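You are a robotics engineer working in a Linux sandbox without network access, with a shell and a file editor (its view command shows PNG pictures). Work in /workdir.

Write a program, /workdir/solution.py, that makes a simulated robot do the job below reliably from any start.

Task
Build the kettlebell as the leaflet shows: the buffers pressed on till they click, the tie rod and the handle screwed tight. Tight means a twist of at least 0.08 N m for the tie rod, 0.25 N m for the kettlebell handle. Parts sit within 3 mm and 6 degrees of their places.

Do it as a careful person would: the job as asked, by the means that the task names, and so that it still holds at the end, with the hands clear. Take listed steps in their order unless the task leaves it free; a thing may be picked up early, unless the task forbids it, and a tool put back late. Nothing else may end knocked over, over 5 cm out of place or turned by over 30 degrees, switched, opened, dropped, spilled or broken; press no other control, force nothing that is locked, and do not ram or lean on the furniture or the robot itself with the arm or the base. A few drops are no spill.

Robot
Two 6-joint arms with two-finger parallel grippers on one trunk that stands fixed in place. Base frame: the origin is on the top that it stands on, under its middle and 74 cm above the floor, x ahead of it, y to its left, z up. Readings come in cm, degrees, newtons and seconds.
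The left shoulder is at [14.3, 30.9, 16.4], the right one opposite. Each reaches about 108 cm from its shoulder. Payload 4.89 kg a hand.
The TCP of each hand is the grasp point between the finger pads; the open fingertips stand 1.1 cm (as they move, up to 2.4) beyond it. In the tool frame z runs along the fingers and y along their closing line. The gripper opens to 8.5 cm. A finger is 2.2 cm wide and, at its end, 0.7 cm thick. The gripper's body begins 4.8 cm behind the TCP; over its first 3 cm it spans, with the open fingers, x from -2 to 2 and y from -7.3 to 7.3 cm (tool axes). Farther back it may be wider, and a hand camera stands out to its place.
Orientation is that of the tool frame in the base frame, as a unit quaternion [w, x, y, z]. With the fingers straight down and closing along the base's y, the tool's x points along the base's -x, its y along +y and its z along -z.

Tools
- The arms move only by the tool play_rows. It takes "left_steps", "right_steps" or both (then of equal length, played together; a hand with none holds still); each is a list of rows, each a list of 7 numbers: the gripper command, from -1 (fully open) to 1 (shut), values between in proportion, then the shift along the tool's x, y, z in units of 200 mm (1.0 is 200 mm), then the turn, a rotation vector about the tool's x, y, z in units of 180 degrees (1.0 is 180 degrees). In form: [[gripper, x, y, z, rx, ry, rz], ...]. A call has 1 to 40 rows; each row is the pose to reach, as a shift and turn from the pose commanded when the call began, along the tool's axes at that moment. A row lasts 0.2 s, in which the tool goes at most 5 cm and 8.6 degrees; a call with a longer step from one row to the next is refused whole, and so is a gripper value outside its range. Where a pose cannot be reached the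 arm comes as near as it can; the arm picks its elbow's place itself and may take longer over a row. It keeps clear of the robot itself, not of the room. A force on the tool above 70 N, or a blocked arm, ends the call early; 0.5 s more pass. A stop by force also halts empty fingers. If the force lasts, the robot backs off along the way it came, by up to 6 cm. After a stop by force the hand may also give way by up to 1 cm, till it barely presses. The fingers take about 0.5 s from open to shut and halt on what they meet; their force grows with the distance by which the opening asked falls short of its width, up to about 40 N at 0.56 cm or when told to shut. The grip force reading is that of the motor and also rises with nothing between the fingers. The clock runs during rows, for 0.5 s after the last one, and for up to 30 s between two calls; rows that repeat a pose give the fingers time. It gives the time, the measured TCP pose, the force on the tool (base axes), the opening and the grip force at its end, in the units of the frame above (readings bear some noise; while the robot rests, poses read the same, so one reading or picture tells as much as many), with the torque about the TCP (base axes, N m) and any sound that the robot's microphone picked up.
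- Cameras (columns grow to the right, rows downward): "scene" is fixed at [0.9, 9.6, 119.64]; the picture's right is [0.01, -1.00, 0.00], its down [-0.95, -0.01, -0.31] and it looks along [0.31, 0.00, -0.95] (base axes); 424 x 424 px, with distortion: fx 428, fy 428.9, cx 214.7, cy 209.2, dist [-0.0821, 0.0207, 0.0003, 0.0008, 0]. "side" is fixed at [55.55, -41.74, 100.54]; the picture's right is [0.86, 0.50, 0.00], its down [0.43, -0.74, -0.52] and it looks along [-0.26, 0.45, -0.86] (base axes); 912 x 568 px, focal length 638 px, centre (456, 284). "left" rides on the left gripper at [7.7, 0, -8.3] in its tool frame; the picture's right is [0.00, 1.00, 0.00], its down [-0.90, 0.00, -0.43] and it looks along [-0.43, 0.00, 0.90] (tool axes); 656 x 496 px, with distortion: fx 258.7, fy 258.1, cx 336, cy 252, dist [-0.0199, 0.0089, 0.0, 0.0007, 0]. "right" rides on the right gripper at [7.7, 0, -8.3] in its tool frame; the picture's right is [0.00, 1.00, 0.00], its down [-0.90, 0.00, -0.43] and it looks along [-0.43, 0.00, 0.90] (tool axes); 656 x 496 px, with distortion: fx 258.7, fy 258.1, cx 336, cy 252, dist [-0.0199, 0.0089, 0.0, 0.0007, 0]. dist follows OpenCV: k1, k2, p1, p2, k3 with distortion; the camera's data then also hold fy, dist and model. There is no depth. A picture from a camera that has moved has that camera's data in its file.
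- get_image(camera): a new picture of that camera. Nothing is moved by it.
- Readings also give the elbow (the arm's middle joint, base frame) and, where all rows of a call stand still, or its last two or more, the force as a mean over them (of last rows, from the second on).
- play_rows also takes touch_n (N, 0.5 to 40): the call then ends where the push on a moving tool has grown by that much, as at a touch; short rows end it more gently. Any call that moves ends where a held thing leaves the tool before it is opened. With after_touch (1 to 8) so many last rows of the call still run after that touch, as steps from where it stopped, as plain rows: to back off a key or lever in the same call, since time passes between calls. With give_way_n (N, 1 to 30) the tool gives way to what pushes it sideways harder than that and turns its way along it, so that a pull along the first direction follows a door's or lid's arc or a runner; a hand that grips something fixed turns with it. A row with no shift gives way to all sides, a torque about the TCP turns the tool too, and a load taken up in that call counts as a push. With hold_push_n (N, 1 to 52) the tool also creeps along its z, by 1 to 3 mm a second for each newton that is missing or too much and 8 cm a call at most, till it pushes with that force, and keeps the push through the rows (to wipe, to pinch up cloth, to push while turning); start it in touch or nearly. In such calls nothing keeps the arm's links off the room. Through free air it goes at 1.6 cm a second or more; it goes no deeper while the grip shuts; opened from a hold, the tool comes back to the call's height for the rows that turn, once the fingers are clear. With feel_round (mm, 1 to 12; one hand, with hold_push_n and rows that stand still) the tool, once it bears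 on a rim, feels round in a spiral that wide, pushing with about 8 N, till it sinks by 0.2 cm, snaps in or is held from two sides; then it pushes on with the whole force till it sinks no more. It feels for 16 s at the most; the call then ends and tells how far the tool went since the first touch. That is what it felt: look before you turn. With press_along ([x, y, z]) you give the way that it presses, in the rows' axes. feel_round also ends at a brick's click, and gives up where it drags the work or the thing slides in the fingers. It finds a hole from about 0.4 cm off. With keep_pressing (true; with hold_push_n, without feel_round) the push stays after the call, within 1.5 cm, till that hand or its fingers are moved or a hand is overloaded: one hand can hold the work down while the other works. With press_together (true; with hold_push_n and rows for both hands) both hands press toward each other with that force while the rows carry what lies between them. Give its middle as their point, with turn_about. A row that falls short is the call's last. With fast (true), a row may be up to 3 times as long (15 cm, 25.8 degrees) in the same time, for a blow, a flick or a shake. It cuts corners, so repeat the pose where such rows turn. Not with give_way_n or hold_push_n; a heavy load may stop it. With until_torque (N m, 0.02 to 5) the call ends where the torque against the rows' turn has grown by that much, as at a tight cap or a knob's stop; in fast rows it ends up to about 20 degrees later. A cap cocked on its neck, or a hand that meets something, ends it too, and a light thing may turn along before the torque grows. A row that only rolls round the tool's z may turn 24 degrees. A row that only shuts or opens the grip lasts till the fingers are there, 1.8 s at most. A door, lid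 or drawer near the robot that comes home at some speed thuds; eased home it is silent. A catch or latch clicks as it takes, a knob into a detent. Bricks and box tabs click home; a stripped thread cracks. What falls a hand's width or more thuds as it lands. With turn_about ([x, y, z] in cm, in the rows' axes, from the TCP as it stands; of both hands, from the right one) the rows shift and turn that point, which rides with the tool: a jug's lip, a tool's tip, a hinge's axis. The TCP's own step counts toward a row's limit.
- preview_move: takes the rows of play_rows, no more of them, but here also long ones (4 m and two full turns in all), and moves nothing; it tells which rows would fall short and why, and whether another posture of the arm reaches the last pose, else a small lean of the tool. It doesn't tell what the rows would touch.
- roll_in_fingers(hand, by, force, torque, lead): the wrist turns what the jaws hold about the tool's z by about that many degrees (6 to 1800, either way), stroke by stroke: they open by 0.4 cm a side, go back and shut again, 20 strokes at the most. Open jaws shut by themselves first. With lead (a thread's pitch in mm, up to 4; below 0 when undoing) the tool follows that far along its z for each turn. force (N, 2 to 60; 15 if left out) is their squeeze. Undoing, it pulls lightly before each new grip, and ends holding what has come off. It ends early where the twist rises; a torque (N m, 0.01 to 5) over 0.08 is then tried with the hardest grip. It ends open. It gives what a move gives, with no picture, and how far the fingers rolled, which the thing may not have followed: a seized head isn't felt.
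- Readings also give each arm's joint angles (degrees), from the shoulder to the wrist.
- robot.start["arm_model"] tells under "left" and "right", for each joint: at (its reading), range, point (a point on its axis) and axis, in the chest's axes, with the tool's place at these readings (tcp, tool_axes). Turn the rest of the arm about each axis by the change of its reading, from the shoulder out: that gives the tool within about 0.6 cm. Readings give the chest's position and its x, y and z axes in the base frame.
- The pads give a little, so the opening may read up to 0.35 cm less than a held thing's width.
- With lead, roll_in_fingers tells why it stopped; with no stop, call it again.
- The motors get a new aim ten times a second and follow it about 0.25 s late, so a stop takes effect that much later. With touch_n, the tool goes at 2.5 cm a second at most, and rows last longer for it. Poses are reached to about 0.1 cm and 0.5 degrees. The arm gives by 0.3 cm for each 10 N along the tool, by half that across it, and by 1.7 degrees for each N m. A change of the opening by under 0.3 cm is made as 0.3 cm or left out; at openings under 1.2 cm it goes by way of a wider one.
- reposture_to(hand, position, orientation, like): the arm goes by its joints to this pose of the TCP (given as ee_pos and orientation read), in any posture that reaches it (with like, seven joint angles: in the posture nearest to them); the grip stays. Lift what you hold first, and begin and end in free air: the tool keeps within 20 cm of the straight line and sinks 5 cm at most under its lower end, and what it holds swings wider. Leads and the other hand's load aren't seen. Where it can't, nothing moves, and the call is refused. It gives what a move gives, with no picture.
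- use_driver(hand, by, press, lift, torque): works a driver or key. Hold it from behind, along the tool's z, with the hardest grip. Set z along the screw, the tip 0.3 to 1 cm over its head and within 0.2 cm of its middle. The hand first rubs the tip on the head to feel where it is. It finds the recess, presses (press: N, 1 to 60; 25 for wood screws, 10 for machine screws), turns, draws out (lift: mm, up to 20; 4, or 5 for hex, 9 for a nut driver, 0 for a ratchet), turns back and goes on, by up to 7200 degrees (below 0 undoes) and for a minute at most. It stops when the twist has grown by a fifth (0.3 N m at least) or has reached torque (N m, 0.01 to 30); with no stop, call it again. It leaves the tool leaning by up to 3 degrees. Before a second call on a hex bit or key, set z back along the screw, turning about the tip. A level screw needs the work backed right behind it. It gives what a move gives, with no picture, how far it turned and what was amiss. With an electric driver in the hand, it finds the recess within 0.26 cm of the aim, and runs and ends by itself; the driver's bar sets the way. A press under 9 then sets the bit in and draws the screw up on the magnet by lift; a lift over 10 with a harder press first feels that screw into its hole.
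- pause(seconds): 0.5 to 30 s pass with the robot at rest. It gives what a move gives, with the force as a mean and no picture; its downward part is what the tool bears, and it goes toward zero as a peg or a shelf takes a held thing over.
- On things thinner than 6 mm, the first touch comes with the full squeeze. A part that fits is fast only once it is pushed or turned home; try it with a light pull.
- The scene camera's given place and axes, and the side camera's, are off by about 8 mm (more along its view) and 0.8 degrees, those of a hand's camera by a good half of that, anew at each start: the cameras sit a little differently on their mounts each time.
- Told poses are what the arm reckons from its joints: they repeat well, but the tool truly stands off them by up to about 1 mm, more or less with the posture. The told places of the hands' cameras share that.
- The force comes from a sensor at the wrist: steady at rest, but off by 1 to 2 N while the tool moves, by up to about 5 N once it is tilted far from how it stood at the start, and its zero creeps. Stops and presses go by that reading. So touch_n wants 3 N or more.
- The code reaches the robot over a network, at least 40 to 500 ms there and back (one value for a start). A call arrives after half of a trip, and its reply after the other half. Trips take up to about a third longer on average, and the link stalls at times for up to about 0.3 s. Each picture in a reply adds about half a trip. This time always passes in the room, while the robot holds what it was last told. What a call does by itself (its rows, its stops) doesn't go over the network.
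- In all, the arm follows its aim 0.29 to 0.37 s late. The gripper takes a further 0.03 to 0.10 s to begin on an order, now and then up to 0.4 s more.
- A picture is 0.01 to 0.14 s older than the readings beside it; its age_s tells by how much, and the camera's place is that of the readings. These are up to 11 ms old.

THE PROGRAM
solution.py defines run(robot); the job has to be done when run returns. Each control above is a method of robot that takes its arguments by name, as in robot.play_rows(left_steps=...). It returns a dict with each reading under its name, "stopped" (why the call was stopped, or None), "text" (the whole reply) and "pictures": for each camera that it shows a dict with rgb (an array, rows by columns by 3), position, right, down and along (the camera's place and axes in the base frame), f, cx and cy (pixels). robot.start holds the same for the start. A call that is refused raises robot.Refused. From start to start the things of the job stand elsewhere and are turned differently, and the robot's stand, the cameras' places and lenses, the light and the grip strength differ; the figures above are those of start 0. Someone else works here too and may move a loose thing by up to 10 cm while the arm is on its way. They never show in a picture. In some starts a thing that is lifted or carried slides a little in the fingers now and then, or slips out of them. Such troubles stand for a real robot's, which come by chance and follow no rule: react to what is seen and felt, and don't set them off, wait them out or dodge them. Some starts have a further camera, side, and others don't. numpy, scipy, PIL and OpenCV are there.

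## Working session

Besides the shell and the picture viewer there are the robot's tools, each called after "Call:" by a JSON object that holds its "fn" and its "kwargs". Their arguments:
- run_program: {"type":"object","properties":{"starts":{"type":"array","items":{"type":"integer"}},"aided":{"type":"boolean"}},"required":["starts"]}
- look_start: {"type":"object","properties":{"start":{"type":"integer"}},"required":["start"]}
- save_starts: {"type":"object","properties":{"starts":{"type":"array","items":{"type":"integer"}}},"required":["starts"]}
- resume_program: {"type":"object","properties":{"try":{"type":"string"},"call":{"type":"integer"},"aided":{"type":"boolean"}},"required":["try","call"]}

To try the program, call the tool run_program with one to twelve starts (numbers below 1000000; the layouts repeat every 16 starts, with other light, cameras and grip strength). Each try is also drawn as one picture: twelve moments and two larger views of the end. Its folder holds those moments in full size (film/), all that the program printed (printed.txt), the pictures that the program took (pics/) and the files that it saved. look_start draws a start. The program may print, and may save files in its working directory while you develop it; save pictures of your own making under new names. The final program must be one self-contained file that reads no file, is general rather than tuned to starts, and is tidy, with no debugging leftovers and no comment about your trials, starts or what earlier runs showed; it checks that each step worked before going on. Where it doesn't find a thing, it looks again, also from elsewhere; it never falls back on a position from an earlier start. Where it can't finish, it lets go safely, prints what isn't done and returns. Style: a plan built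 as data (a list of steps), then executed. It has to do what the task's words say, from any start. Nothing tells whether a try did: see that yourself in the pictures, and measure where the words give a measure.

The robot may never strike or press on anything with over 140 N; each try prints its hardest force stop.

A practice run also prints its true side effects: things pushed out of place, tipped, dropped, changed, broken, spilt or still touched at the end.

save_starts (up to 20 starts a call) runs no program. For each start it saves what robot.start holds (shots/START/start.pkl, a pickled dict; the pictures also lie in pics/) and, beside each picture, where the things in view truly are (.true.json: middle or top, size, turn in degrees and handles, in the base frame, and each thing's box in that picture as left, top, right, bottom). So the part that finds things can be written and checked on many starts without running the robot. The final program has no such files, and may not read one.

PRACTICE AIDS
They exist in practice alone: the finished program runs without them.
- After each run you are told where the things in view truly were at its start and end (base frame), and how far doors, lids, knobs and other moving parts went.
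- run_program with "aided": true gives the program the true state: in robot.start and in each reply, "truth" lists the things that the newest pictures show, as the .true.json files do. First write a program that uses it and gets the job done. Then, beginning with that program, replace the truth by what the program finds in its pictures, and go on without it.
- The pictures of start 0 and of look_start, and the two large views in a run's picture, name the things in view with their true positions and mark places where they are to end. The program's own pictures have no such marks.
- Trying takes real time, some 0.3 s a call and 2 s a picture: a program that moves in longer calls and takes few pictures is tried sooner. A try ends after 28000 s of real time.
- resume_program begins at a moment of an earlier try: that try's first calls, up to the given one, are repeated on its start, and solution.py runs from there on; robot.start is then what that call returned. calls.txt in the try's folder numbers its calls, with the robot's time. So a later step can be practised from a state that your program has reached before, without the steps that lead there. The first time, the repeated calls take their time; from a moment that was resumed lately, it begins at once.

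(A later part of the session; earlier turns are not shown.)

Call:
{"fn": "run_program", "kwargs": {"starts": [32,40,41,42,43,44,45,46,47]}}

```text
start 32: the program ran to its end; ended at 1353 s after 598 calls; force stops 1, the hardest at 76 N; side effects: none; picture: runs/028_start32/film.png
truly, at the start (base frame, cm): kettlebell base middle [28.9, 9.8, 3.3], turned 11.0 degrees; weight carrier middle [35.7, 37.5, 2.8], turned -114.0 degrees; steel weight middle [9.7, 13.5, 3.8], turned -171.0 degrees; steel weight middle [7.4, 28.4, 3.8], turned -151.0 degrees; steel weight middle [33.4, 49.7, 3.8], turned 128.0 degrees; steel weight middle [25.1, 24.8, 3.8], turned -177.0 degrees; steel weight middle [38.6, 56.5, 3.8], turned -100.0 degrees; top shell middle [36.4, -18.4, 5.0], turned -88.0 degrees; rubber buffer middle [43.0, 17.4, 0.6], turned 137.0 degrees; rubber buffer middle [19.0, -8.2, 0.6], turned -120.0 degrees; rubber buffer middle [37.5, -4.5, 0.6], turned 34.0 degrees; rubber buffer middle [12.5, -2.8, 0.6], turned 15.0 degrees; rubber buffer middle [13.8, 4.4, 0.6], turned -145.0 degrees; rubber buffer middle [44.9, 6.4, 0.6], turned -37.0 degrees; tie rod middle [30.5, -3.5, 8.2], turned -90.0 degrees; kettlebell handle middle [13.6, -22.8, 1.8], turned -33.0 degrees
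truly, at the end (base frame, cm): kettlebell base middle [28.9, 9.9, 3.3], turned 12.0 degrees; weight carrier middle [28.9, 9.9, 5.2], turned -107.0 degrees; steel weight middle [30.1, 13.8, 6.2], turned -116.0 degrees; steel weight middle [31.7, 6.9, 6.2], turned 162.0 degrees; steel weight middle [24.9, 9.0, 6.2], turned 13.0 degrees; steel weight middle [32.9, 10.9, 6.2], turned -144.0 degrees; steel weight middle [26.1, 12.9, 6.2], turned -132.0 degrees; top shell middle [28.9, 9.8, 10.9], turned -109.0 degrees; rubber buffer middle [32.9, 10.9, 9.9], turned -157.0 degrees; rubber buffer middle [30.1, 13.8, 9.9], turned -3.0 degrees; rubber buffer middle [24.9, 9.0, 9.9], turned 119.0 degrees; rubber buffer middle [31.7, 6.9, 9.9], turned -49.0 degrees; rubber buffer middle [27.7, 6.0, 9.9], turned 102.0 degrees; rubber buffer middle [26.1, 12.9, 9.9], turned -27.0 degrees; tie rod middle [28.9, 9.9, 9.2], turned -57.0 degrees; kettlebell handle middle [28.9, 9.9, 21.5], turned -24.0 degrees
Trying again: the part slipped out of the fingers
The kettlebell is built.
calls 598 cpu 49

start 40: the program ran to its end; ended at 1247 s after 526 calls; force stops 0; side effects: none; picture: runs/028_start40/film.png
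truly, at the start (base frame, cm): kettlebell base middle [33.8, 0.7, 3.3], turned 22.0 degrees; weight carrier middle [41.5, 19.9, 2.8], turned -91.0 degrees; steel weight middle [16.9, 9.6, 3.8], turned 31.0 degrees; steel weight middle [35.8, 36.5, 3.8], turned 43.0 degrees; steel weight middle [36.2, 30.2, 3.8], turned 125.0 degrees; steel weight middle [32.2, 42.9, 3.8], turned -132.0 degrees; steel weight middle [30.6, 20.6, 3.8], turned 125.0 degrees; steel weight middle [13.4, -1.8, 3.8], turned 164.0 degrees; top shell middle [40.3, -24.4, 5.0], turned -89.0 degrees; rubber buffer middle [25.1, -17.9, 0.6], turned 134.0 degrees; rubber buffer middle [27.9, -24.8, 0.6], turned -73.0 degrees; rubber buffer middle [7.8, -2.0, 0.6], turned 122.0 degrees; rubber buffer middle [27.8, 15.2, 0.6], turned 111.0 degrees; rubber buffer middle [9.9, -9.9, 0.6], turned -1.0 degrees; tie rod middle [30.5, -13.5, 8.2], turned -90.0 degrees; kettlebell handle middle [38.1, -44.4, 1.8], turned 61.0 degrees
truly, at the end (base frame, cm): kettlebell base middle [33.8, 0.7, 3.3], turned 22.0 degrees; weight carrier middle [33.8, 0.7, 5.2], turned -97.0 degrees; steel weight middle [30.0, -0.9, 6.2], turned -36.0 degrees; steel weight middle [30.6, 3.2, 6.2], turned 6.0 degrees; steel weight middle [34.3, 4.8, 6.2], turned 14.0 degrees; steel weight middle [33.3, -3.4, 6.2], turned 145.0 degrees; steel weight middle [37.6, 2.3, 6.2], turned -163.0 degrees; steel weight middle [37.1, -1.8, 6.2], turned -139.0 degrees; top shell middle [33.8, 0.6, 10.9], turned -84.0 degrees; rubber buffer middle [33.3, -3.4, 9.9], turned 127.0 degrees; rubber buffer middle [34.3, 4.8, 9.9], turned -79.0 degrees; rubber buffer middle [37.1, -1.8, 9.9], turned 3.0 degrees; rubber buffer middle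 [37.6, 2.3, 9.9], turned 126.0 degrees; rubber buffer middle [30.0, -0.9, 9.9], turned 51.0 degrees; tie rod middle [33.8, 0.7, 9.2], turned -84.0 degrees; kettlebell handle middle [33.8, 0.7, 21.5], turned 110.0 degrees
The kettlebell is built.
calls 526 cpu 29

start 41: the program ran to its end; ended at 1376 s after 587 calls; force stops 0; side effects: none; picture: runs/028_start41/film.png
truly, at the start (base frame, cm): kettlebell base middle [34.1, -0.5, 3.3], turned -167.0 degrees; weight carrier middle [39.1, 20.4, 2.8], turned -95.0 degrees; steel weight middle [30.2, 32.9, 3.8], turned -140.0 degrees; steel weight middle [40.8, 43.4, 3.8], turned -20.0 degrees; steel weight middle [44.4, 35.1, 3.8], turned 68.0 degrees; steel weight middle [10.0, 16.4, 3.8], turned 54.0 degrees; steel weight middle [25.4, 40.7, 3.8], turned -52.0 degrees; steel weight middle [19.1, 10.7, 3.8], turned 179.0 degrees; top shell middle [41.5, -25.0, 5.0], turned -90.0 degrees; rubber buffer middle [47.8, 9.7, 0.6], turned -66.0 degrees; rubber buffer middle [37.9, -13.5, 0.6], turned -59.0 degrees; rubber buffer middle [14.1, -30.4, 0.6], turned 32.0 degrees; rubber buffer middle [28.9, 15.8, 0.6], turned -42.0 degrees; rubber buffer middle [20.3, -3.7, 0.6], turned 93.0 degrees; rubber buffer middle [24.6, -24.1, 0.6], turned -7.0 degrees; tie rod middle [30.5, -13.5, 8.2], turned -90.0 degrees
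truly, at the end (base frame, cm): kettlebell base middle [34.1, -0.5, 3.3], turned -167.0 degrees; weight carrier middle [34.0, -0.5, 5.2], turned -107.0 degrees; steel weight middle [30.1, -1.4, 6.2], turned 138.0 degrees; steel weight middle [36.9, -3.5, 6.2], turned -121.0 degrees; steel weight middle [38.1, 0.4, 6.2], turned -47.0 degrees; steel weight middle [31.3, 2.5, 6.2], turned 99.0 degrees; steel weight middle [32.9, -4.4, 6.2], turned -67.0 degrees; steel weight middle [35.3, 3.4, 6.2], turned 168.0 degrees; top shell middle [34.1, -0.5, 10.9], turned -107.0 degrees; rubber buffer middle [30.1, -1.4, 9.9], turned -158.0 degrees; rubber buffer middle [32.9, -4.4, 9.9], turned -38.0 degrees; rubber buffer middle [36.9, -3.5, 9.9], turned 29.0 degrees; rubber buffer middle [35.3, 3.4, 9.9], turned -161.0 degrees; rubber buffer middle [31.3, 2.5, 9.9], turned 90.0 degrees; rubber buffer middle [38.1, 0.4, 9.9], turned 84.0 degrees; tie rod middle [34.1, -0.5, 9.2], turned -73.0 degrees
Trying again: the part slipped out of the fingers
Trying again: the arm fell short
The kettlebell is built.
calls 587 cpu 40

start 42: the program ran to its end; ended at 1526 s after 621 calls; force stops 0; side effects: none; picture: runs/028_start42/film.png
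truly, at the start (base frame, cm): kettlebell base middle [28.6, -3.3, 3.3], turned 17.0 degrees; weight carrier middle [37.9, 15.5, 2.8], turned -83.0 degrees; steel weight middle [20.7, 34.2, 3.8], turned 56.0 degrees; steel weight middle [22.5, 11.9, 3.8], turned 92.0 degrees; steel weight middle [41.8, 25.7, 3.8], turned 90.0 degrees; steel weight middle [30.1, 39.9, 3.8], turned -140.0 degrees; steel weight middle [28.3, 29.9, 3.8], turned -32.0 degrees; steel weight middle [15.8, 24.0, 3.8], turned -19.0 degrees; top shell middle [36.3, -28.6, 5.0], turned -90.0 degrees; rubber buffer middle [41.7, -14.4, 0.6], turned -88.0 degrees; rubber buffer middle [11.8, 6.7, 0.6], turned -46.0 degrees; rubber buffer middle [17.4, -21.7, 0.6], turned -161.0 degrees; rubber buffer middle [9.2, -18.5, 0.6], turned 116.0 degrees; rubber buffer middle [20.5, -29.7, 0.6], turned -66.0 degrees; rubber buffer middle [27.1, -45.1, 0.6], turned 140.0 degrees; tie rod middle [25.5, -18.5, 8.2], turned -90.0 degrees
truly, at the end (base frame, cm): kettlebell base middle [28.7, -3.4, 3.3], turned 16.0 degrees; weight carrier middle [28.7, -3.4, 5.2], turned -104.0 degrees; steel weight middle [27.6, -7.3, 6.2], turned 134.0 degrees; steel weight middle [32.6, -2.2, 6.2], turned 20.0 degrees; steel weight middle [31.6, -6.2, 6.2], turned 31.0 degrees; steel weight middle [24.7, -4.5, 6.2], turned 148.0 degrees; steel weight middle [25.7, -0.5, 6.2], turned 21.0 degrees; steel weight middle [29.6, 0.7, 6.2], turned 1.0 degrees; top shell middle [28.8, -3.3, 10.9], turned -77.0 degrees; rubber buffer middle [24.7, -4.5, 9.9], turned -8.0 degrees; rubber buffer middle [31.6, -6.2, 9.9], turned -2.0 degrees; rubber buffer middle [25.7, -0.5, 9.9], turned -64.0 degrees; rubber buffer middle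 [32.6, -2.2, 9.9], turned -137.0 degrees; rubber buffer middle [29.6, 0.7, 9.9], turned -161.0 degrees; rubber buffer middle [27.6, -7.3, 9.9], turned 165.0 degrees; tie rod middle [28.7, -3.4, 9.2], turned -113.0 degrees
Trying again: the weight is out of reach
Trying again: the weight has moved a little
Trying again: the fingers met something at the weight
The kettlebell is built.
calls 621 cpu 114

start 43: the program ran to its end; ended at 1334 s after 590 calls; force stops 0; side effects: none; picture: runs/028_start43/film.png
truly, at the start (base frame, cm): kettlebell base middle [34.4, 11.2, 3.3], turned 175.0 degrees; weight carrier middle [28.5, 31.2, 2.8], turned -73.0 degrees; steel weight middle [16.3, 51.1, 3.8], turned -110.0 degrees; steel weight middle [35.4, 44.0, 3.8], turned 52.0 degrees; steel weight middle [32.7, 58.6, 3.8], turned -125.0 degrees; steel weight middle [32.0, 49.8, 3.8], turned -95.0 degrees; steel weight middle [51.5, 43.7, 3.8], turned 173.0 degrees; steel weight middle [23.0, -4.5, 3.8], turned 90.0 degrees; top shell middle [43.8, -32.4, 5.0], turned 112.0 degrees; rubber buffer middle [12.7, 10.9, 0.6], turned -158.0 degrees; rubber buffer middle [45.5, -10.4, 0.6], turned -176.0 degrees; rubber buffer middle [17.4, 29.5, 0.6], turned -152.0 degrees; rubber buffer middle [40.9, -7.8, 0.6], turned 11.0 degrees; rubber buffer middle [37.3, -0.7, 0.6], turned 72.0 degrees; rubber buffer middle [48.1, 5.0, 0.6], turned -30.0 degrees; tie rod middle [30.5, -3.5, 8.2], turned -90.0 degrees
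truly, at the end (base frame, cm): kettlebell base middle [34.5, 11.2, 3.3], turned 175.0 degrees; weight carrier middle [34.5, 11.1, 5.2], turned -65.0 degrees; steel weight middle [38.6, 10.8, 6.2], turned 65.0 degrees; steel weight middle [32.8, 14.9, 6.2], turned 117.0 degrees; steel weight middle [30.4, 11.5, 6.2], turned 143.0 degrees; steel weight middle [36.9, 14.4, 6.2], turned 82.0 degrees; steel weight middle [32.1, 7.8, 6.2], turned -179.0 degrees; top shell middle [34.5, 11.2, 10.9], turned -177.0 degrees; rubber buffer middle [36.9, 14.4, 9.9], turned -115.0 degrees; rubber buffer middle [30.4, 11.5, 9.9], turned -74.0 degrees; rubber buffer middle [32.1, 7.8, 9.9], turned 110.0 degrees; rubber buffer middle [38.6, 10.8, 9.9], turned 68.0 degrees; rubber buffer middle [36.2, 7.5, 9.9], turned -21.0 degrees; tie rod middle [34.5, 11.2, 9.2], turned -70.0 degrees; kettlebell handle middle [34.5, 11.2, 21.5], turned 21.0 degrees
Trying again: the part slipped out of the fingers
The kettlebell is built.
calls 590 cpu 45

start 44: the program ran to its end; ended at 1276 s after 563 calls; force stops 0; side effects: none; picture: runs/028_start44/film.png
truly, at the start (base frame, cm): kettlebell base middle [41.0, -5.6, 3.3], turned -90.0 degrees; weight carrier middle [48.6, 31.1, 2.8], turned -175.0 degrees; steel weight middle [19.1, 36.2, 3.8], turned -160.0 degrees; steel weight middle [26.7, 44.4, 3.8], turned 172.0 degrees; steel weight middle [24.8, 18.4, 3.8], turned -21.0 degrees; steel weight middle [34.1, 33.0, 3.8], turned 57.0 degrees; steel weight middle [24.3, 11.0, 3.8], turned -54.0 degrees; steel weight middle [27.8, -1.4, 3.8], turned 108.0 degrees; top shell middle [41.5, -30.0, 5.0], turned -90.0 degrees; rubber buffer middle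 [25.1, -9.6, 0.6], turned 7.0 degrees; rubber buffer middle [24.9, -24.3, 0.6], turned -104.0 degrees; rubber buffer middle [25.7, 3.9, 0.6], turned -100.0 degrees; rubber buffer middle [31.1, 8.0, 0.6], turned 10.0 degrees; rubber buffer middle [40.7, -46.2, 0.6], turned -161.0 degrees; rubber buffer middle [17.6, -3.3, 0.6], turned -109.0 degrees; tie rod middle [30.5, -18.5, 8.2], turned -90.0 degrees
truly, at the end (base frame, cm): kettlebell base middle [41.0, -5.6, 3.3], turned -90.0 degrees; weight carrier middle [41.0, -5.6, 5.2], turned 150.0 degrees; steel weight middle [44.5, -7.6, 6.2], turned -173.0 degrees; steel weight middle [41.0, -9.7, 6.2], turned 86.0 degrees; steel weight middle [37.4, -3.5, 6.2], turned 41.0 degrees; steel weight middle [37.4, -7.6, 6.2], turned 0.0 degrees; steel weight middle [41.0, -1.5, 6.2], turned -114.0 degrees; steel weight middle [44.5, -3.5, 6.2], turned 48.0 degrees; top shell middle [41.1, -5.6, 10.9], turned -60.0 degrees; rubber buffer middle [37.4, -7.6, 9.9], turned 67.0 degrees; rubber buffer middle [44.5, -7.6, 9.9], turned -38.0 degrees; rubber buffer middle [44.5, -3.5, 9.9], turned -52.0 degrees; rubber buffer middle [41.0, -1.5, 9.9], turned 47.0 degrees; rubber buffer middle [37.4, -3.5, 9.9], turned -162.0 degrees; rubber buffer middle [41.0, -9.7, 9.9], turned -158.0 degrees; tie rod middle [41.0, -5.6, 9.2], turned -82.0 degrees
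Trying again: the fingers missed the buffer
The kettlebell is built.
calls 563 cpu 39

start 45: the program ran to its end; ended at 1130 s after 547 calls; force stops 0; side effects: none; picture: runs/028_start45/film.png
truly, at the start (base frame, cm): kettlebell base middle [31.1, 3.6, 3.3], turned 89.0 degrees; weight carrier middle [40.0, 21.1, 2.8], turned 86.0 degrees; steel weight middle [42.9, 32.6, 3.8], turned 114.0 degrees; steel weight middle [52.6, 44.7, 3.8], turned -104.0 degrees; steel weight middle [35.4, 39.2, 3.8], turned -33.0 degrees; steel weight middle [28.0, 17.7, 3.8], turned -145.0 degrees; steel weight middle [25.9, 39.0, 3.8], turned 96.0 degrees; steel weight middle [16.3, 16.7, 3.8], turned 134.0 degrees; top shell middle [41.5, -25.0, 5.0], turned -90.0 degrees; rubber buffer middle [29.2, 31.5, 0.6], turned -7.0 degrees; rubber buffer middle [17.4, 6.6, 0.6], turned -90.0 degrees; rubber buffer middle [6.4, -16.3, 0.6], turned -156.0 degrees; rubber buffer middle [23.2, -8.2, 0.6], turned -101.0 degrees; rubber buffer middle [22.8, -15.0, 0.6], turned -25.0 degrees; rubber buffer middle [44.3, 1.7, 0.6], turned -155.0 degrees; tie rod middle [30.5, -13.5, 8.2], turned -90.0 degrees
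truly, at the end (base frame, cm): kettlebell base middle [31.1, 3.6, 3.3], turned 89.0 degrees; weight carrier middle [31.1, 3.6, 5.2], turned 90.0 degrees; steel weight middle [31.1, 7.7, 6.2], turned -6.0 degrees; steel weight middle [27.5, 5.7, 6.2], turned -150.0 degrees; steel weight middle [34.7, 5.6, 6.2], turned -85.0 degrees; steel weight middle [31.1, -0.5, 6.2], turned 101.0 degrees; steel weight middle [27.6, 1.6, 6.2], turned 75.0 degrees; top shell middle [31.1, 3.6, 10.9], turned -29.0 degrees; rubber buffer middle [34.7, 5.6, 9.9], turned -67.0 degrees; rubber buffer middle [31.1, 7.7, 9.9], turned -46.0 degrees; rubber buffer middle [34.6, 1.5, 9.9], turned 51.0 degrees; rubber buffer middle [27.5, 5.7, 9.9], turned -54.0 degrees; rubber buffer middle [27.6, 1.6, 9.9], turned 38.0 degrees; rubber buffer middle [31.1, -0.5, 9.9], turned 171.0 degrees; tie rod middle [31.1, 3.6, 9.2], turned -72.0 degrees; kettlebell handle middle [31.1, 3.6, 21.5], turned -170.0 degrees
The kettlebell is built.
calls 547 cpu 36

start 46: the program ran to its end; ended at 1171 s after 588 calls; force stops 1, the hardest at 83 N; side effects: none; picture: runs/028_start46/film.png
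truly, at the start (base frame, cm): kettlebell base middle [37.3, -3.2, 3.3], turned 177.0 degrees; weight carrier middle [34.0, 16.7, 2.8], turned 12.0 degrees; steel weight middle [36.7, 42.9, 3.8], turned 151.0 degrees; steel weight middle [34.9, 33.4, 3.8], turned 157.0 degrees; steel weight middle [26.5, 31.5, 3.8], turned 10.0 degrees; steel weight middle [48.1, 22.5, 3.8], turned 171.0 degrees; steel weight middle [9.1, 9.8, 3.8], turned -2.0 degrees; steel weight middle [22.5, -18.3, 3.8], turned -130.0 degrees; top shell middle [41.5, -30.0, 5.0], turned -90.0 degrees; rubber buffer middle [17.7, 8.8, 0.6], turned -87.0 degrees; rubber buffer middle [36.7, -15.0, 0.6], turned 108.0 degrees; rubber buffer middle [15.2, 2.8, 0.6], turned -123.0 degrees; rubber buffer middle [27.9, -38.7, 0.6], turned -111.0 degrees; rubber buffer middle [13.3, -11.1, 0.6], turned 119.0 degrees; rubber buffer middle [34.6, -42.3, 0.6], turned -34.0 degrees; tie rod middle [30.5, -18.5, 8.2], turned -90.0 degrees
truly, at the end (base frame, cm): kettlebell base middle [37.3, -3.4, 3.3], turned 177.0 degrees; weight carrier middle [37.3, -3.4, 5.2], turned -3.0 degrees; steel weight middle [39.2, -7.0, 6.2], turned 133.0 degrees; steel weight middle [35.4, 0.3, 6.2], turned -167.0 degrees; steel weight middle [33.2, -3.2, 6.2], turned -77.0 degrees; steel weight middle [41.4, -3.6, 6.2], turned 60.0 degrees; steel weight middle [35.1, -6.8, 6.2], turned 56.0 degrees; steel weight middle [39.5, 0.1, 6.2], turned -15.0 degrees; top shell middle [37.4, -3.4, 10.9], turned -92.0 degrees; rubber buffer middle [41.4, -3.6, 9.9], turned -78.0 degrees; rubber buffer middle [35.1, -6.8, 9.9], turned 1.0 degrees; rubber buffer middle [39.2, -7.0, 9.9], turned 131.0 degrees; rubber buffer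 middle [33.2, -3.2, 9.9], turned -19.0 degrees; rubber buffer middle [39.5, 0.1, 9.9], turned -167.0 degrees; rubber buffer middle [35.4, 0.3, 9.9], turned -28.0 degrees; tie rod middle [37.3, -3.4, 9.2], turned -87.0 degrees
Trying again: the base was not seen
Trying again: the base was not seen
Trying again: the base was not seen
The kettlebell is built.
calls 588 cpu 37

start 47: the program ran to its end; ended at 1246 s after 575 calls; force stops 0; side effects: none; picture: runs/028_start47/film.png
truly, at the start (base frame, cm): kettlebell base middle [35.3, 10.7, 3.3], turned -90.0 degrees; weight carrier middle [40.2, 29.4, 2.8], turned -65.0 degrees; steel weight middle [37.2, 52.2, 3.8], turned -65.0 degrees; steel weight middle [15.4, 30.6, 3.8], turned 79.0 degrees; steel weight middle [29.4, 60.2, 3.8], turned -169.0 degrees; steel weight middle [44.1, 58.8, 3.8], turned 51.0 degrees; steel weight middle [48.7, 43.0, 3.8], turned -50.0 degrees; steel weight middle [28.6, 23.3, 3.8], turned 119.0 degrees; top shell middle [43.6, -24.4, 5.0], turned 122.0 degrees; rubber buffer middle [21.9, 40.1, 0.6], turned -145.0 degrees; rubber buffer middle [37.1, -5.6, 0.6], turned 81.0 degrees; rubber buffer middle [45.4, -2.3, 0.6], turned -164.0 degrees; rubber buffer middle [25.8, -1.3, 0.6], turned -145.0 degrees; rubber buffer middle [23.5, 5.0, 0.6], turned -17.0 degrees; rubber buffer middle [13.0, 8.7, 0.6], turned 37.0 degrees; tie rod middle [30.5, -3.5, 8.2], turned -90.0 degrees
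truly, at the end (base frame, cm): kettlebell base middle [35.4, 10.7, 3.3], turned -90.0 degrees; weight carrier middle [35.4, 10.6, 5.2], turned -90.0 degrees; steel weight middle [31.8, 12.6, 6.2], turned 179.0 degrees; steel weight middle [38.9, 8.6, 6.2], turned 67.0 degrees; steel weight middle [31.9, 8.6, 6.2], turned 120.0 degrees; steel weight middle [35.4, 6.6, 6.2], turned 54.0 degrees; steel weight middle [39.0, 12.7, 6.2], turned -136.0 degrees; steel weight middle [35.4, 14.7, 6.2], turned -165.0 degrees; top shell middle [35.4, 10.8, 10.9], turned -148.0 degrees; rubber buffer middle [35.4, 6.6, 9.9], turned -83.0 degrees; rubber buffer middle [31.9, 8.6, 9.9], turned 172.0 degrees; rubber buffer middle [39.0, 12.7, 9.9], turned 138.0 degrees; rubber buffer middle [38.9, 8.6, 9.9], turned -43.0 degrees; rubber buffer middle [31.8, 12.6, 9.9], turned -12.0 degrees; rubber buffer middle [35.4, 14.7, 9.9], turned 37.0 degrees; tie rod middle [35.4, 10.7, 9.2], turned -68.0 degrees
Trying again: the tie rod does not go into its seat
The kettlebell is built.
calls 575 cpu 38
```

```bash
cd /workdir; grep -n -i "force\b\|above\|overload\|blocked" runs/028_start32/log.txt | head; echo; grep -n -i "force on\|above\|overload\|blocked" runs/028_start46/log.txt | head; echo; head -60 runs/028_start46/log.txt | cut -c1-220
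```

```text
171:  #93 t182 L 10r {'touch_n': 6} [28.9   9.74  8.11] y71.0 l0.2 w2.48 F[0.  0.7 1.8] T[-0.04 -0.09  0.04] stopped in row 10 (left hand): the force on the tool changed by as muc 
223:  #115 t223 R 13r {'touch_n': 6} [33.03 10.6  10.1 ] y-79.2 l0.8 w3.4 F[-0.3 -0.1 -4.5] T[0.03 0.01 0.  ] stopped in row 13 (right hand): the force on the tool changed by as mu 
274:  #136 t260 R 13r {'touch_n': 6} [30.3  13.73 10.11] y-19.2 l0.3 w3.36 F[ 0.5 -0.6 -2.3] T[0.07 0.04 0.01] stopped in row 13 (right hand): the force on the tool changed by as mu 
325:  #157 t300 L 13r {'touch_n': 6} [26.27 12.8  10.11] y41.2 l0.4 w3.36 F[ 0.4  0.7 -1.4] T[-0.06  0.09  0.02] stopped in row 12 (left hand): the force on the tool changed by as muc 
375:  #177 t335 L 13r {'touch_n': 6} [24.93  8.95 10.13] y-78.7 l0.3 w3.36 F[ 1.   0.  -2.1] T[0.02 0.17 0.02] stopped in row 12 (left hand): the force on the tool changed by as muc 
403:    #194 t374 R 9r {'touch_n': 4} [26.29 33.84  7.9 ] y-30.2 l15.2 w3.4 F[ 0.6 -0.3 -2.4] T[0.01 0.15 0.  ] stopped in row 9 (right hand): the force on the tool changed by as muc 
450:  #214 t406 R 13r {'touch_n': 6} [27.73  5.87 10.14] y-18.5 l0.3 w3.36 F[ 0.1  0.  -4.2] T[ 0.    0.01 -0.01] stopped in row 12 (right hand): the force on the tool changed by as mu 
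486:    #231 t447 L 9r {'touch_n': 4} [26.04 29.67  7.94] y-90.2 l29.8 w3.4 F[ 1.2 -1.4 -3.3] T[0.08 0.18 0.1 ] stopped in row 9 (left hand): the force on the tool changed by as much 
533:  #251 t480 L 13r {'touch_n': 6} [31.68  6.7  10.14] y-138.5 l1.4 w3.36 F[ 0.9 -0.3 -2.4] T[0.01 0.15 0.01] stopped in row 12 (left hand): the force on the tool changed by as muc 
586:  #270 t508 L 7r {'touch_n': 4} [33.05 10.46 12.55] y-78.5 l4.1 w2.4 F[ 1.3 -1.   0.5] T[0.01 0.1  0.03] stopped in row 5 (left hand): the force on the tool changed by as much 

188:  #123 t224 L 11r {'touch_n': 6} [37.3  -3.16  8.03] y11.8 l0.2 w2.61 F[ 0.5  0.2 -1.5] T[-0.1  -0.04  0.01] stopped in row 10 (left hand): the force on the tool changed by as muc 
238:  #143 t254 L 13r {'touch_n': 6} [41.37 -3.4  10.11] y-93.3 l0.5 w3.39 F[ 0.8  0.  -3.1] T[-0.04  0.07  0.  ] stopped in row 12 (left hand): the force on the tool changed by as muc 
290:  #165 t289 L 13r {'touch_n': 6} [39.4   0.37 10.11] y-33.1 l1.1 w3.36 F[ 0.4 -0.4 -4.8] T[0.01 0.   0.01] stopped in row 13 (left hand): the force on the tool changed by as muc 
340:  #185 t318 L 13r {'touch_n': 6} [35.5   0.49 10.12] y27.5 l0.3 w3.39 F[-0.7  0.4 -2.5] T[-0.07 -0.14  0.01] stopped in row 12 (left hand): the force on the tool changed by as muc 
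392:  #207 t356 R 13r {'touch_n': 6} [33.16 -2.92 10.08] y-92.8 l0.6 w3.33 F[ 0.   0.7 -4. ] T[-0.08 -0.02  0.01] stopped in row 12 (right hand): the force on the tool changed by as mu 
443:  #228 t388 R 13r {'touch_n': 6} [35.19 -6.67 10.11] y-32.4 l0.6 w3.39 F[-0.3  0.2 -4.6] T[-0.04 -0.06  0.01] stopped in row 12 (right hand): the force on the tool changed by as mu 
514:  #263 t447 R 13r {'touch_n': 6} [39.21 -6.8  10.15] y27.4 l0.5 w3.36 F[-0.8 -0.4 -2.5] T[-0.05 -0.04  0.01] stopped in row 12 (right hand): the force on the tool changed by as mu 
567:  #282 t473 R 7r {'touch_n': 4} [41.41 -3.28 12.13] y87.6 l0.5 w2.31 F[-0.5 -0.4  1.6] T[ 0.04 -0.07  0.02] stopped in row 5 (right hand): the force on the tool changed by as muc 
576:  #289 t481 R 11r {'touch_n': 4} [41.36 -3.3  13.03] y88.1 l0.2 w0.0 F[-0.4 -0.2  1.2] T[ 0.02 -0.06  0.01] stopped in row 9 (right hand): the force on the tool changed by as muc 
627:  #308 t507 R 7r {'touch_n': 4} [39.45  0.42 12.5 ] y147.6 l0.5 w2.4 F[-0.7  0.   0.3] T[-0.03 -0.08  0.01] stopped in row 4 (right hand): the force on the tool changed by as muc 

===== survey () call 0
#1 t1 R 2r  [ 55.39 -24.33  29.6 ] y0.0 l0.0 w8.52 F[-0.1 -0.4 -0.1] T[ 0.07 -0.01  0.  ]  
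#2 t3 R 8r  [35.99 -7.97 36.02] y0.0 l0.1 w8.52 F[ 0.6 -0.2 -0.3] T[0.02 0.07 0.01]  
#3 LOOK v1 right
#4 t6 R 9r  [ 36.02 -38.01  36.02] y0.0 l0.0 w8.52 F[ 0.2  0.1 -0.3] T[0.   0.03 0.  ]  
#5 LOOK v2 right
#6 t9 R 13r  [ 27.93 -22.02  35.94] y90.2 l0.2 w8.52 F[ 0.6  0.1 -0.6] T[-0.01  0.07  0.  ]  
#7 LOOK v3 right
#8 t13 R 13r  [ 18.06 -13.94  36.02] y-0.0 l0.4 w8.52 F[ 1.1  0.1 -0.1] T[ 0.01  0.13 -0.01]  
#9 LOOK v4 right
#10 t16 R 13r  [14.97 -3.96 36.04] y-89.8 l0.3 w8.52 F[0.7 0.  0. ] T[0.01 0.1  0.  ]  
#11 LOOK v5 right
#12 t18 L 6r  [43.54 28.65 40.05] y10.0 l0.2 w8.52 F[ 0.1 -0.1 -0.9] T[0.03 0.01 0.02]  
#13 t23 R 20r  [17.97 15.99 35.97] y60.1 l0.2 w8.52 F[0.7 0.3 0.3] T[-0.05  0.07  0.01]  
#14 LOOK v6 right
#15 t27 L 18r  [ 46.25   3.33 100.37] y59.7 l90.0 w8.52 F[ 0.2 -5.5  0.8] T[0.07 0.14 0.65]  
#16 t30 R 9r  [28.06 21.92 35.98] y119.9 l0.1 w8.52 F[ 0.5 -0.1  0. ] T[0.01 0.06 0.  ]  
#17 LOOK v7 right
search base [37.4 -3. ]0.29 [ 21.3 -48.9]0.24
> recover the base was not seen
#18 t32 R 2r  [28.05 21.92 35.98] y119.7 l0.1 w8.52 F[ 0.6 -0.2  0. ] T[ 0.03  0.08 -0.01]  
#19 t36 R 17r  [35.98 -8.01 35.97] y-0.1 l0.1 w8.52 F[ 0.4  0.5 -0.2] T[-0.07  0.06  0.01]  
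#20 LOOK v8 right
#21 t38 R 9r  [ 36.05 -38.    35.97] y-0.0 l0.2 w8.52 F[ 0.2  0.2 -0.6] T[-0.02  0.03 -0.01]  
#22 LOOK v9 right
#23 t42 R 13r  [ 27.96 -21.93  36.04] y90.0 l0.2 w8.52 F[ 0.4  0.3 -0.3] T[-0.01  0.04  0.  ]  
#24 LOOK v10 right
#25 t45 R 13r  [ 18.02 -14.03  36.01] y-0.0 l0.4 w8.52 F[0.7 0.1 0. ] T[0.01 0.1  0.  ]  
#26 LOOK v11 right
#27 t49 R 13r  [15.02 -3.97 35.94] y-90.0 l0.2 w8.52 F[ 0.6 -0.2 -0.1] T[0.05 0.07 0.01]  
#28 LOOK v12 right
#29 t52 L 13r  [41.21 18.66 59.93] y-5.2 l0.2 w8.52 F[ 0.7  0.9 -0.3] T[-0.14  0.1   0.02]  
#30 t57 R 20r  [17.98 16.06 35.99] y60.3 l0.1 w8.52 F[ 0.4 -0.1 -0.3] T[0.02 0.04 0.01]  
#31 LOOK v13 right
#32 t60 L 13r  [ 46.16   3.38 100.33] y59.9 l90.0 w8.52 F[ 0.4 -4.8  1.4] T[0.1  0.2  0.52]  
#33 t62 R 9r  [28.04 22.   35.99] y120.0 l0.2 w8.52 F[0.2 0.2 0.1] T[-0.02  0.02  0.  ]  
#34 LOOK v14 right
search base [37.4 -2.9]0.29 [ 20.9 -48.9]0.23 [ 7.7 38.9]0.24
> recover the base was not seen
#35 t65 R 2r  [28.03 22.   35.99] y119.9 l0.2 w8.52 F[0.3 0.4 0.1] T[-0.06  0.05  0.01]  
#36 t69 R 17r  [35.97 -8.   36.05] y0.0 l0.4 w8.52 F[0.4 0.3 0.2] T[-0.04  0.06  0.01]  
#37 LOOK v15 right
#38 t71 R 9r  [ 36.01 -37.93  36.03] y0.0 l0.3 w8.52 F[ 0.2 -0.2  0.3] T[ 0.04  0.03 -0.01]  
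#39 LOOK v16 right
#40 t75 R 13r  [ 28.06 -22.01  35.97] y89.8 l0.1 w8.52 F[ 0.8 -0.2 -0.1] T[0.04 0.09 0.01]  
#41 LOOK v17 right
#42 t78 R 13r  [ 17.96 -14.03  36.  ] y0.3 l0.3 w8.52 F[0.6 0.4 0.3] T[-0.03  0.1   0.01]  
#43 LOOK v18 right
#44 t81 R 13r  [15.04 -4.02 36.05] y-90.2 l0.3 w8.52 F[ 0.6 -0.4 -0.2] T[ 0.07  0.06 -0.01]  
#45 LOOK v19 right
#46 t85 L 13r  [41.18 18.69 59.88] y-5.0 l0.0 w8.52 F[0.5 0.2 0. ] T[-0.02  0.06  0.  ]  
#47 t89 R 20r  [17.96 16.   36.  ] y59.8 l0.3 w8.52 F[ 0.3  0.2 -0.1] T[-0.02  0.01  0.01]  
#48 LOOK v20 right
#49 t93 L 13r  [ 46.13   3.35 100.37] y59.2 l89.8 w8.52 F[-0.1 -5.2  0.5] T[0.06 0.09 0.6 ]  
#50 t95 R 9r  [28.01 21.95 35.99] y119.9 l0.3 w8.52 F[ 0.  -0.2  0. ] T[0.02 0.01 0.  ]  
#51 LOOK v21 right
search base [37.4 -2.9]0.29 [ 20.9 -48.6]0.23 [ 7.4 38.6]0.27
> recover the base was not seen
#52 t97 R 2r  [28.   21.95 36.  ] y119.8 l0.3 w8.52 F[ 0.1  0.3 -0.1] T[-0.05  0.02  0.01]  
#53 t101 R 17r  [36.03 -7.99 36.07] y-0.0 l0.3 w8.52 F[0.5 0.4 0.4] T[-0.05  0.07 -0.01]  
```

```bash
cd /workdir; cat dev/dig.py; python3 dev/dig.py runs/028_start32 runs/028_start46 2>&1 | cut -c1-220 | head -60
```

```text
import sys,re,glob
for run in sys.argv[1:]:
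  for d in sorted(glob.glob(f'/workdir/runs/{run}*')):
    L=open(d+'/log.txt').read().split('\n');print('##',d.split('/')[-1]);step='';fn=[];hs=[];cl=[];kind=''
    for i,l in enumerate(L):
        s=l.strip()
        if s.startswith('====='): step=' '.join(s.split()[1:-2]).replace(',)',')').replace(' ()','')
        m=re.match(r'=\s+height (\S+)',s)
        if m: hs.append(m[1])
        if 'snap' in s and s.startswith('#'):
            F=lambda x:re.search(r'F\[.*?(\S+)\s*\]',x)[1];cl.append(F(L[i-1]) if 'F[' in L[i-1] else '?')
        if s.startswith('#') and ('left the tool' in s or ('feel_round' in s and 'buffer' not in step) or 'blocked' in s or '70 N' in s or ('heard' in s and 'snap' not in s)): print('  ',step,re.sub(r' F\[.*T\[.*?\]','',s)[:150].replace('stopped in ','').replace('the held thing left the tool; the comman','LEFT'))
        if s.startswith('TEXT') and 'buffer' not in step and 'roll' not in L[i-1] and 'lead' not in L[i-1]: print('      ',s[5:260])
        if s.startswith('!') and not L[i-1].strip().startswith('!') and 'left the tool' not in s: print('  ',step,s[:100],'| after',[re.match(r'#\d+',x.strip())[0] for x in L[:i] if x.strip().startswith('#')][-1])
        if s.startswith('> look_round') or s=='> survey' and step!='survey': print('     ',s[:60])
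    print('   heights',' '.join(hs),'| before click',' '.join(cl),'| noway',sum('NoWay' in l for l in L),'| survey calls',next((l.split()[-1] for l in L if 'insert_carrier' in l),None))
```

```bash
cd /workdir; python3 dev/dig.py 028 | cut -c1-230; for s in 32 46; do grep -n "stopped" runs/028_start$s/log.txt | grep -v "changed by as\|changed by\|the torque" | cut -c1-250; done
```

```text
## 028_start32
   insert_carrier #66 t134 L 6r  [35.8  37.51 16.7 ] y36.1 l0.3 w0.0 row 6 (left hand): LEFT
   insert_carrier ! Setback the part slipped out of the fingers | after #66
      > look_round [35.8  37.51 16.7 ]
   heights 0.02 -0.01 -0.01 0.02 0.04 0.02 0.00 0.01 0.11 0.04 0.19 0.13 0.15 -0.14 0.06 | before click 18.8 0.9 23.2 25. 25.4 18.7 | noway 14 | survey calls 57
## 028_start40
   insert_carrier #75 t162 L 2r {'hold_push_n': 10, 'feel_round': 4} [33.74  0.67  8.1 ] y40.6 l0.1 w2.52 row 2 (left hand): it sank and bears again, or is h
       left joints allow a turn about the tool's z of: [250.0, -90.0] | the left tool went since the first touch: [-0.1, 0.06, -2.01] | stopped in row 2 (left hand): it sank and bears again, or is held from two sides; the commande
   insert_rod #402 t803 R 2r {'hold_push_n': 9, 'feel_round': 4} [33.85  0.77 19.91] y23.3 l0.4 w1.44
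       right joints allow a turn about the tool's z of: [150.0, -190.0] | the right tool went since the first touch: [0.03, -0.04, -0.17]
   close_shell #435 t1022 R 2r {'hold_push_n': 14, 'feel_round': 4} [33.83  0.68 16.69] y23.5 l0.2 w4.16 row 2 (right hand): it sank and bears again, or i
       right joints allow a turn about the tool's z of: [150.0, -190.0] | the right tool went since the first touch: [-0.03, -0.07, -0.55] | stopped in row 2 (right hand): it sank and bears again, or is held from two sides; the co
   heights -0.03 0.05 0.05 0.02 0.01 -0.03 0.05 0.21 0.09 0.01 0.12 0.10 0.19 -0.41 -0.01 | before click 18.4 17.3 17.9 18.6 18.2 17.4 | noway 0 | survey calls 57
## 028_start41
   insert_carrier #75 t163 L 2r {'hold_push_n': 10, 'feel_round': 4} [33.99 -0.54  8.01] y35.2 l1.8 w2.49 row 2 (left hand): it sank and bears again, or is h
       left joints allow a turn about the tool's z of: [250.0, -100.0] | the left tool went since the first touch: [-0.13, 0.03, -1.94] | stopped in row 2 (left hand): it sank and bears again, or is held from two sides; the comman
   insert_weight (4) #172 t341 L 14r  [45.86 26.27 20.91] y-7.0 l0.3 w0.0 row 5 (left hand): LEFT ['heard: thud']
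   insert_weight (4) ! Setback the part slipped out of the fingers | after #172
      > look_round [45.86 26.27 20.91]
   press_buffer (5) ! NoWay the arm fell short | after #401
   close_shell #494 t1152 L 2r {'hold_push_n': 14, 'feel_round': 4} [34.1  -0.55 16.77] y-17.4 l0.1 w4.41 row 2 (left hand): it sank and bears again, or i
       left joints allow a turn about the tool's z of: [200.0, -150.0] | the left tool went since the first touch: [-0.01, 0.08, -2.47] | stopped in row 2 (left hand): it sank and bears again, or is held from two sides; the comman
   heights -0.08 0.08 -0.05 0.07 -0.01 0.08 -0.05 0.13 0.20 0.17 0.21 0.19 0.19 -0.11 0.06 | before click 24.2 1.1 0.8 24. 23.9 16.9 | noway 2 | survey calls 57
## 028_start42
   insert_carrier #75 t157 L 2r {'hold_push_n': 10, 'feel_round': 4} [28.09 -3.42  9.3 ] y14.8 l1.5 w2.55 row 2 (left hand): it sank and bears again, or is h
       left joints allow a turn about the tool's z of: [230.0, -110.0] | the left tool went since the first touch: [-0.48, -0.08, -0.56] | stopped in row 2 (left hand): it sank and bears again, or is held from two sides; the comma
   insert_weight (5) ! Setback the weight is out of reach | after #187
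      > look_round [ -2.66 -41.35   3.44]
   insert_weight (5) ! Setback the weight has moved a little | after #199
   insert_weight (5) ! Setback the fingers met something at the weight | after #206
      > look_round [ 14.48 -62.93   1.69]
      > survey
   insert_rod #497 t1096 R 2r {'hold_push_n': 9, 'feel_round': 4} [28.57 -3.23 19.83] y-13.9 l1.1 w1.44
       right joints allow a turn about the tool's z of: [110.0, -230.0] | the right tool went since the first touch: [0.0, 0.03, -0.17]
   heights 0.03 0.07 0.07 0.08 0.09 0.04 0.03 0.17 0.20 0.10 0.16 0.22 0.17 -0.32 0.08 | before click 17.8 1.8 26.9 26. 1.3 0.6 | noway 1 | survey calls 57
## 028_start43
   insert_weight (1) #106 t203 L 16r  [36.59 27.84 20.08] y-105.7 l0.3 w0.0 row 9 (left hand): LEFT ['heard: thud']
   insert_weight (1) ! Setback the part slipped out of the fingers | after #106
      > look_round [36.59 27.84 20.08]
   insert_rod #465 t900 L 2r {'hold_push_n': 9, 'feel_round': 4} [34.45 11.29 15.25] y85.4 l0.3 w1.44 row 2 (left hand): it sank and bears again, or is h
       left joints allow a turn about the tool's z of: [290.0, -60.0] | the left tool went since the first touch: [0.0, -0.17, -4.8] | stopped in row 2 (left hand): it sank and bears again, or is held from two sides; the commanded
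   heights -0.03 -0.02 0.03 0.03 -0.02 0.04 0.01 0.13 0.11 0.17 0.05 0.34 0.16 -0.27 0.05 | before click 0.6 22.9 23.4 1. 23.3 22.6 | noway 6 | survey calls 57
## 028_start44
   insert_carrier #74 t158 L 2r {'hold_push_n': 10, 'feel_round': 4} [40.93 -5.69  7.99] y4.8 l0.4 w2.49 row 2 (left hand): it sank and bears again, or is he
       left joints allow a turn about the tool's z of: [220.0, -130.0] | the left tool went since the first touch: [-0.06, -0.1, -2.01] | stopped in row 2 (left hand): it sank and bears again, or is held from two sides; the comman
   press_buffer (1) ! Setback the fingers missed the buffer | after #269
      > look_round [31.    7.95  0.59]
   heights -0.07 0.02 -0.00 0.01 0.01 0.03 0.01 0.41 0.19 0.15 0.15 0.13 0.13 -0.19 0.07 | before click 24.9 24.5 1.3 17.8 22.7 22.3 | noway 1 | survey calls 56
## 028_start45
   insert_weight (4) #177 t309 R 2r {'hold_push_n': 10, 'feel_round': 4} [30.97 -0.45 10.08] y-3.4 l0.6 w3.32
       right joints allow a turn about the tool's z of: [120.0, -220.0] | the right tool went since the first touch: [-0.07, 0.11, -0.03]
   heights 0.03 0.10 0.13 -0.00 -0.00 -0.05 -0.02 0.16 0.04 0.08 0.31 0.11 0.10 -0.14 0.17 | before click 24.7 24.3 2.1 25.4 25.9 1.1 | noway 1 | survey calls 57
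## 028_start46
   close_shell #479 t931 R 2r {'hold_push_n': 14, 'feel_round': 4} [37.41 -3.42 16.9 ] y-6.3 l2.2 w4.41 row 2 (right hand): it sank and bears again, or is
       right joints allow a turn about the tool's z of: [130.0, -210.0] | the right tool went since the first touch: [0.04, -0.17, -0.21] | head pan, tilt: [-11.1, 68.8] | stops so far: 1, the hardest at 83 N | stopped in row 2 (r
   heights -0.03 -0.01 -0.08 0.04 -0.00 0.12 0.04 0.17 0.20 0.19 0.17 0.11 0.20 -0.16 0.22 | before click 1.2 24.2 16.9 16.4 16. 17.8 | noway 4 | survey calls 106
## 028_start47
   insert_rod #433 t787 L 2r {'hold_push_n': 9, 'feel_round': 4} [35.4  11.19 17.06] y29.4 l2.5 w1.48 row 2 (left hand): it sank and bears again, or is h
       left joints allow a turn about the tool's z of: [230.0, -110.0] | the left tool went since the first touch: [-0.03, 0.38, -2.94] | stopped in row 2 (left hand): it sank and bears again, or is held from two sides; the comman
   insert_rod #438 t809 L 2r {'hold_push_n': 9, 'feel_round': 4} [35.45 10.89 20.96] y29.4 l4.3 w1.44
       left joints allow a turn about the tool's z of: [230.0, -110.0] | the left tool went since the first touch: [-0.06, 0.04, -0.13]
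   insert_rod #443 t822 L 2r {'hold_push_n': 9, 'feel_round': 4} [35.66 10.55 19.71] y29.8 l4.0 w1.44 row 2 (left hand): it sank and bears again, or is h
       left joints allow a turn about the tool's z of: [230.0, -110.0] | the left tool went since the first touch: [0.22, -0.31, -1.23] | stopped in row 2 (left hand): it sank and bears again, or is held from two sides; the comman
   insert_rod ! Setback the tie rod does not go into its seat | after #444
   insert_rod #454 t845 L 2r {'hold_push_n': 9, 'feel_round': 4} [35.24 10.58 14.97] y29.3 l5.2 w1.44 row 2 (left hand): it sank and bears again, or is h
       left joints allow a turn about the tool's z of: [230.0, -110.0] | the left tool went since the first touch: [-0.05, -0.11, -4.73] | stopped in row 2 (left hand): it sank and bears again, or is held from two sides; the comma
   heights 0.01 -0.02 0.07 0.00 0.09 0.13 -0.03 0.18 0.09 0.15 0.15 0.14 0.14 -0.21 0.07 | before click 15.1 28.3 22.5 17.1 22.7 -0.1 | noway 4 | survey calls 57
104:    #66 t134 L 6r  [35.8  37.51 16.7 ] y36.1 l0.3 w0.0 F[-0.2  0.3  0. ] T[-0.06 -0.05 -0.01] stopped in row 6 (left hand): the held thing left the tool; the comman 
714:  #328 t639 R 2r {'hold_push_n': 8, 'feel_round': 4} [26.14 12.8  11.92] y41.1 l0.5 w2.36 F[ 0.7 -0.4  1.9] T[ 0.11  0.14 -0.02] stopped in row 2 (right hand): it sank and bears again, or is held fro 
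715:     TEXT right joints allow a turn about the tool's z of: [160.0, -190.0] | the right tool went since the first touch: [-0.14, -0.18, -0.52] | stopped in row 2 (right hand): it sank and bears again, or is held from two sides; the commanded pose 
1079:  #504 t1124 R 2r  [28.89  9.82 16.78] y-19.0 l0.8 w6.04 F[-0.2 -0.3  0.4] T[ 0.03  0.02 -0.03] stopped in row 1 (right hand): the force on the tool passed its limit  
996:  #478 t916 R 14r {'touch_n': 10} [37.37 -3.28 17.13] y-2.4 l0.3 w4.41 F[-4.7 -0.8  4. ] T[-0.29 -0.11  0.03] stopped in row 13 (right hand): the force on the tool passed its limit 
997:  #479 t931 R 2r {'hold_push_n': 14, 'feel_round': 4} [37.41 -3.42 16.9 ] y-6.3 l2.2 w4.41 F[-1.1  0.4 -3.1] T[ 0.01 -0.18  0.02] stopped in row 2 (right hand): it sank and bears again, or is held fro 
998:     TEXT right joints allow a turn about the tool's z of: [130.0, -210.0] | the right tool went since the first touch: [0.04, -0.17, -0.21] | head pan, tilt: [-11.1, 68.8] | stops so far: 1, the hardest at 83 N | stopped in row 2 (right hand): i
```

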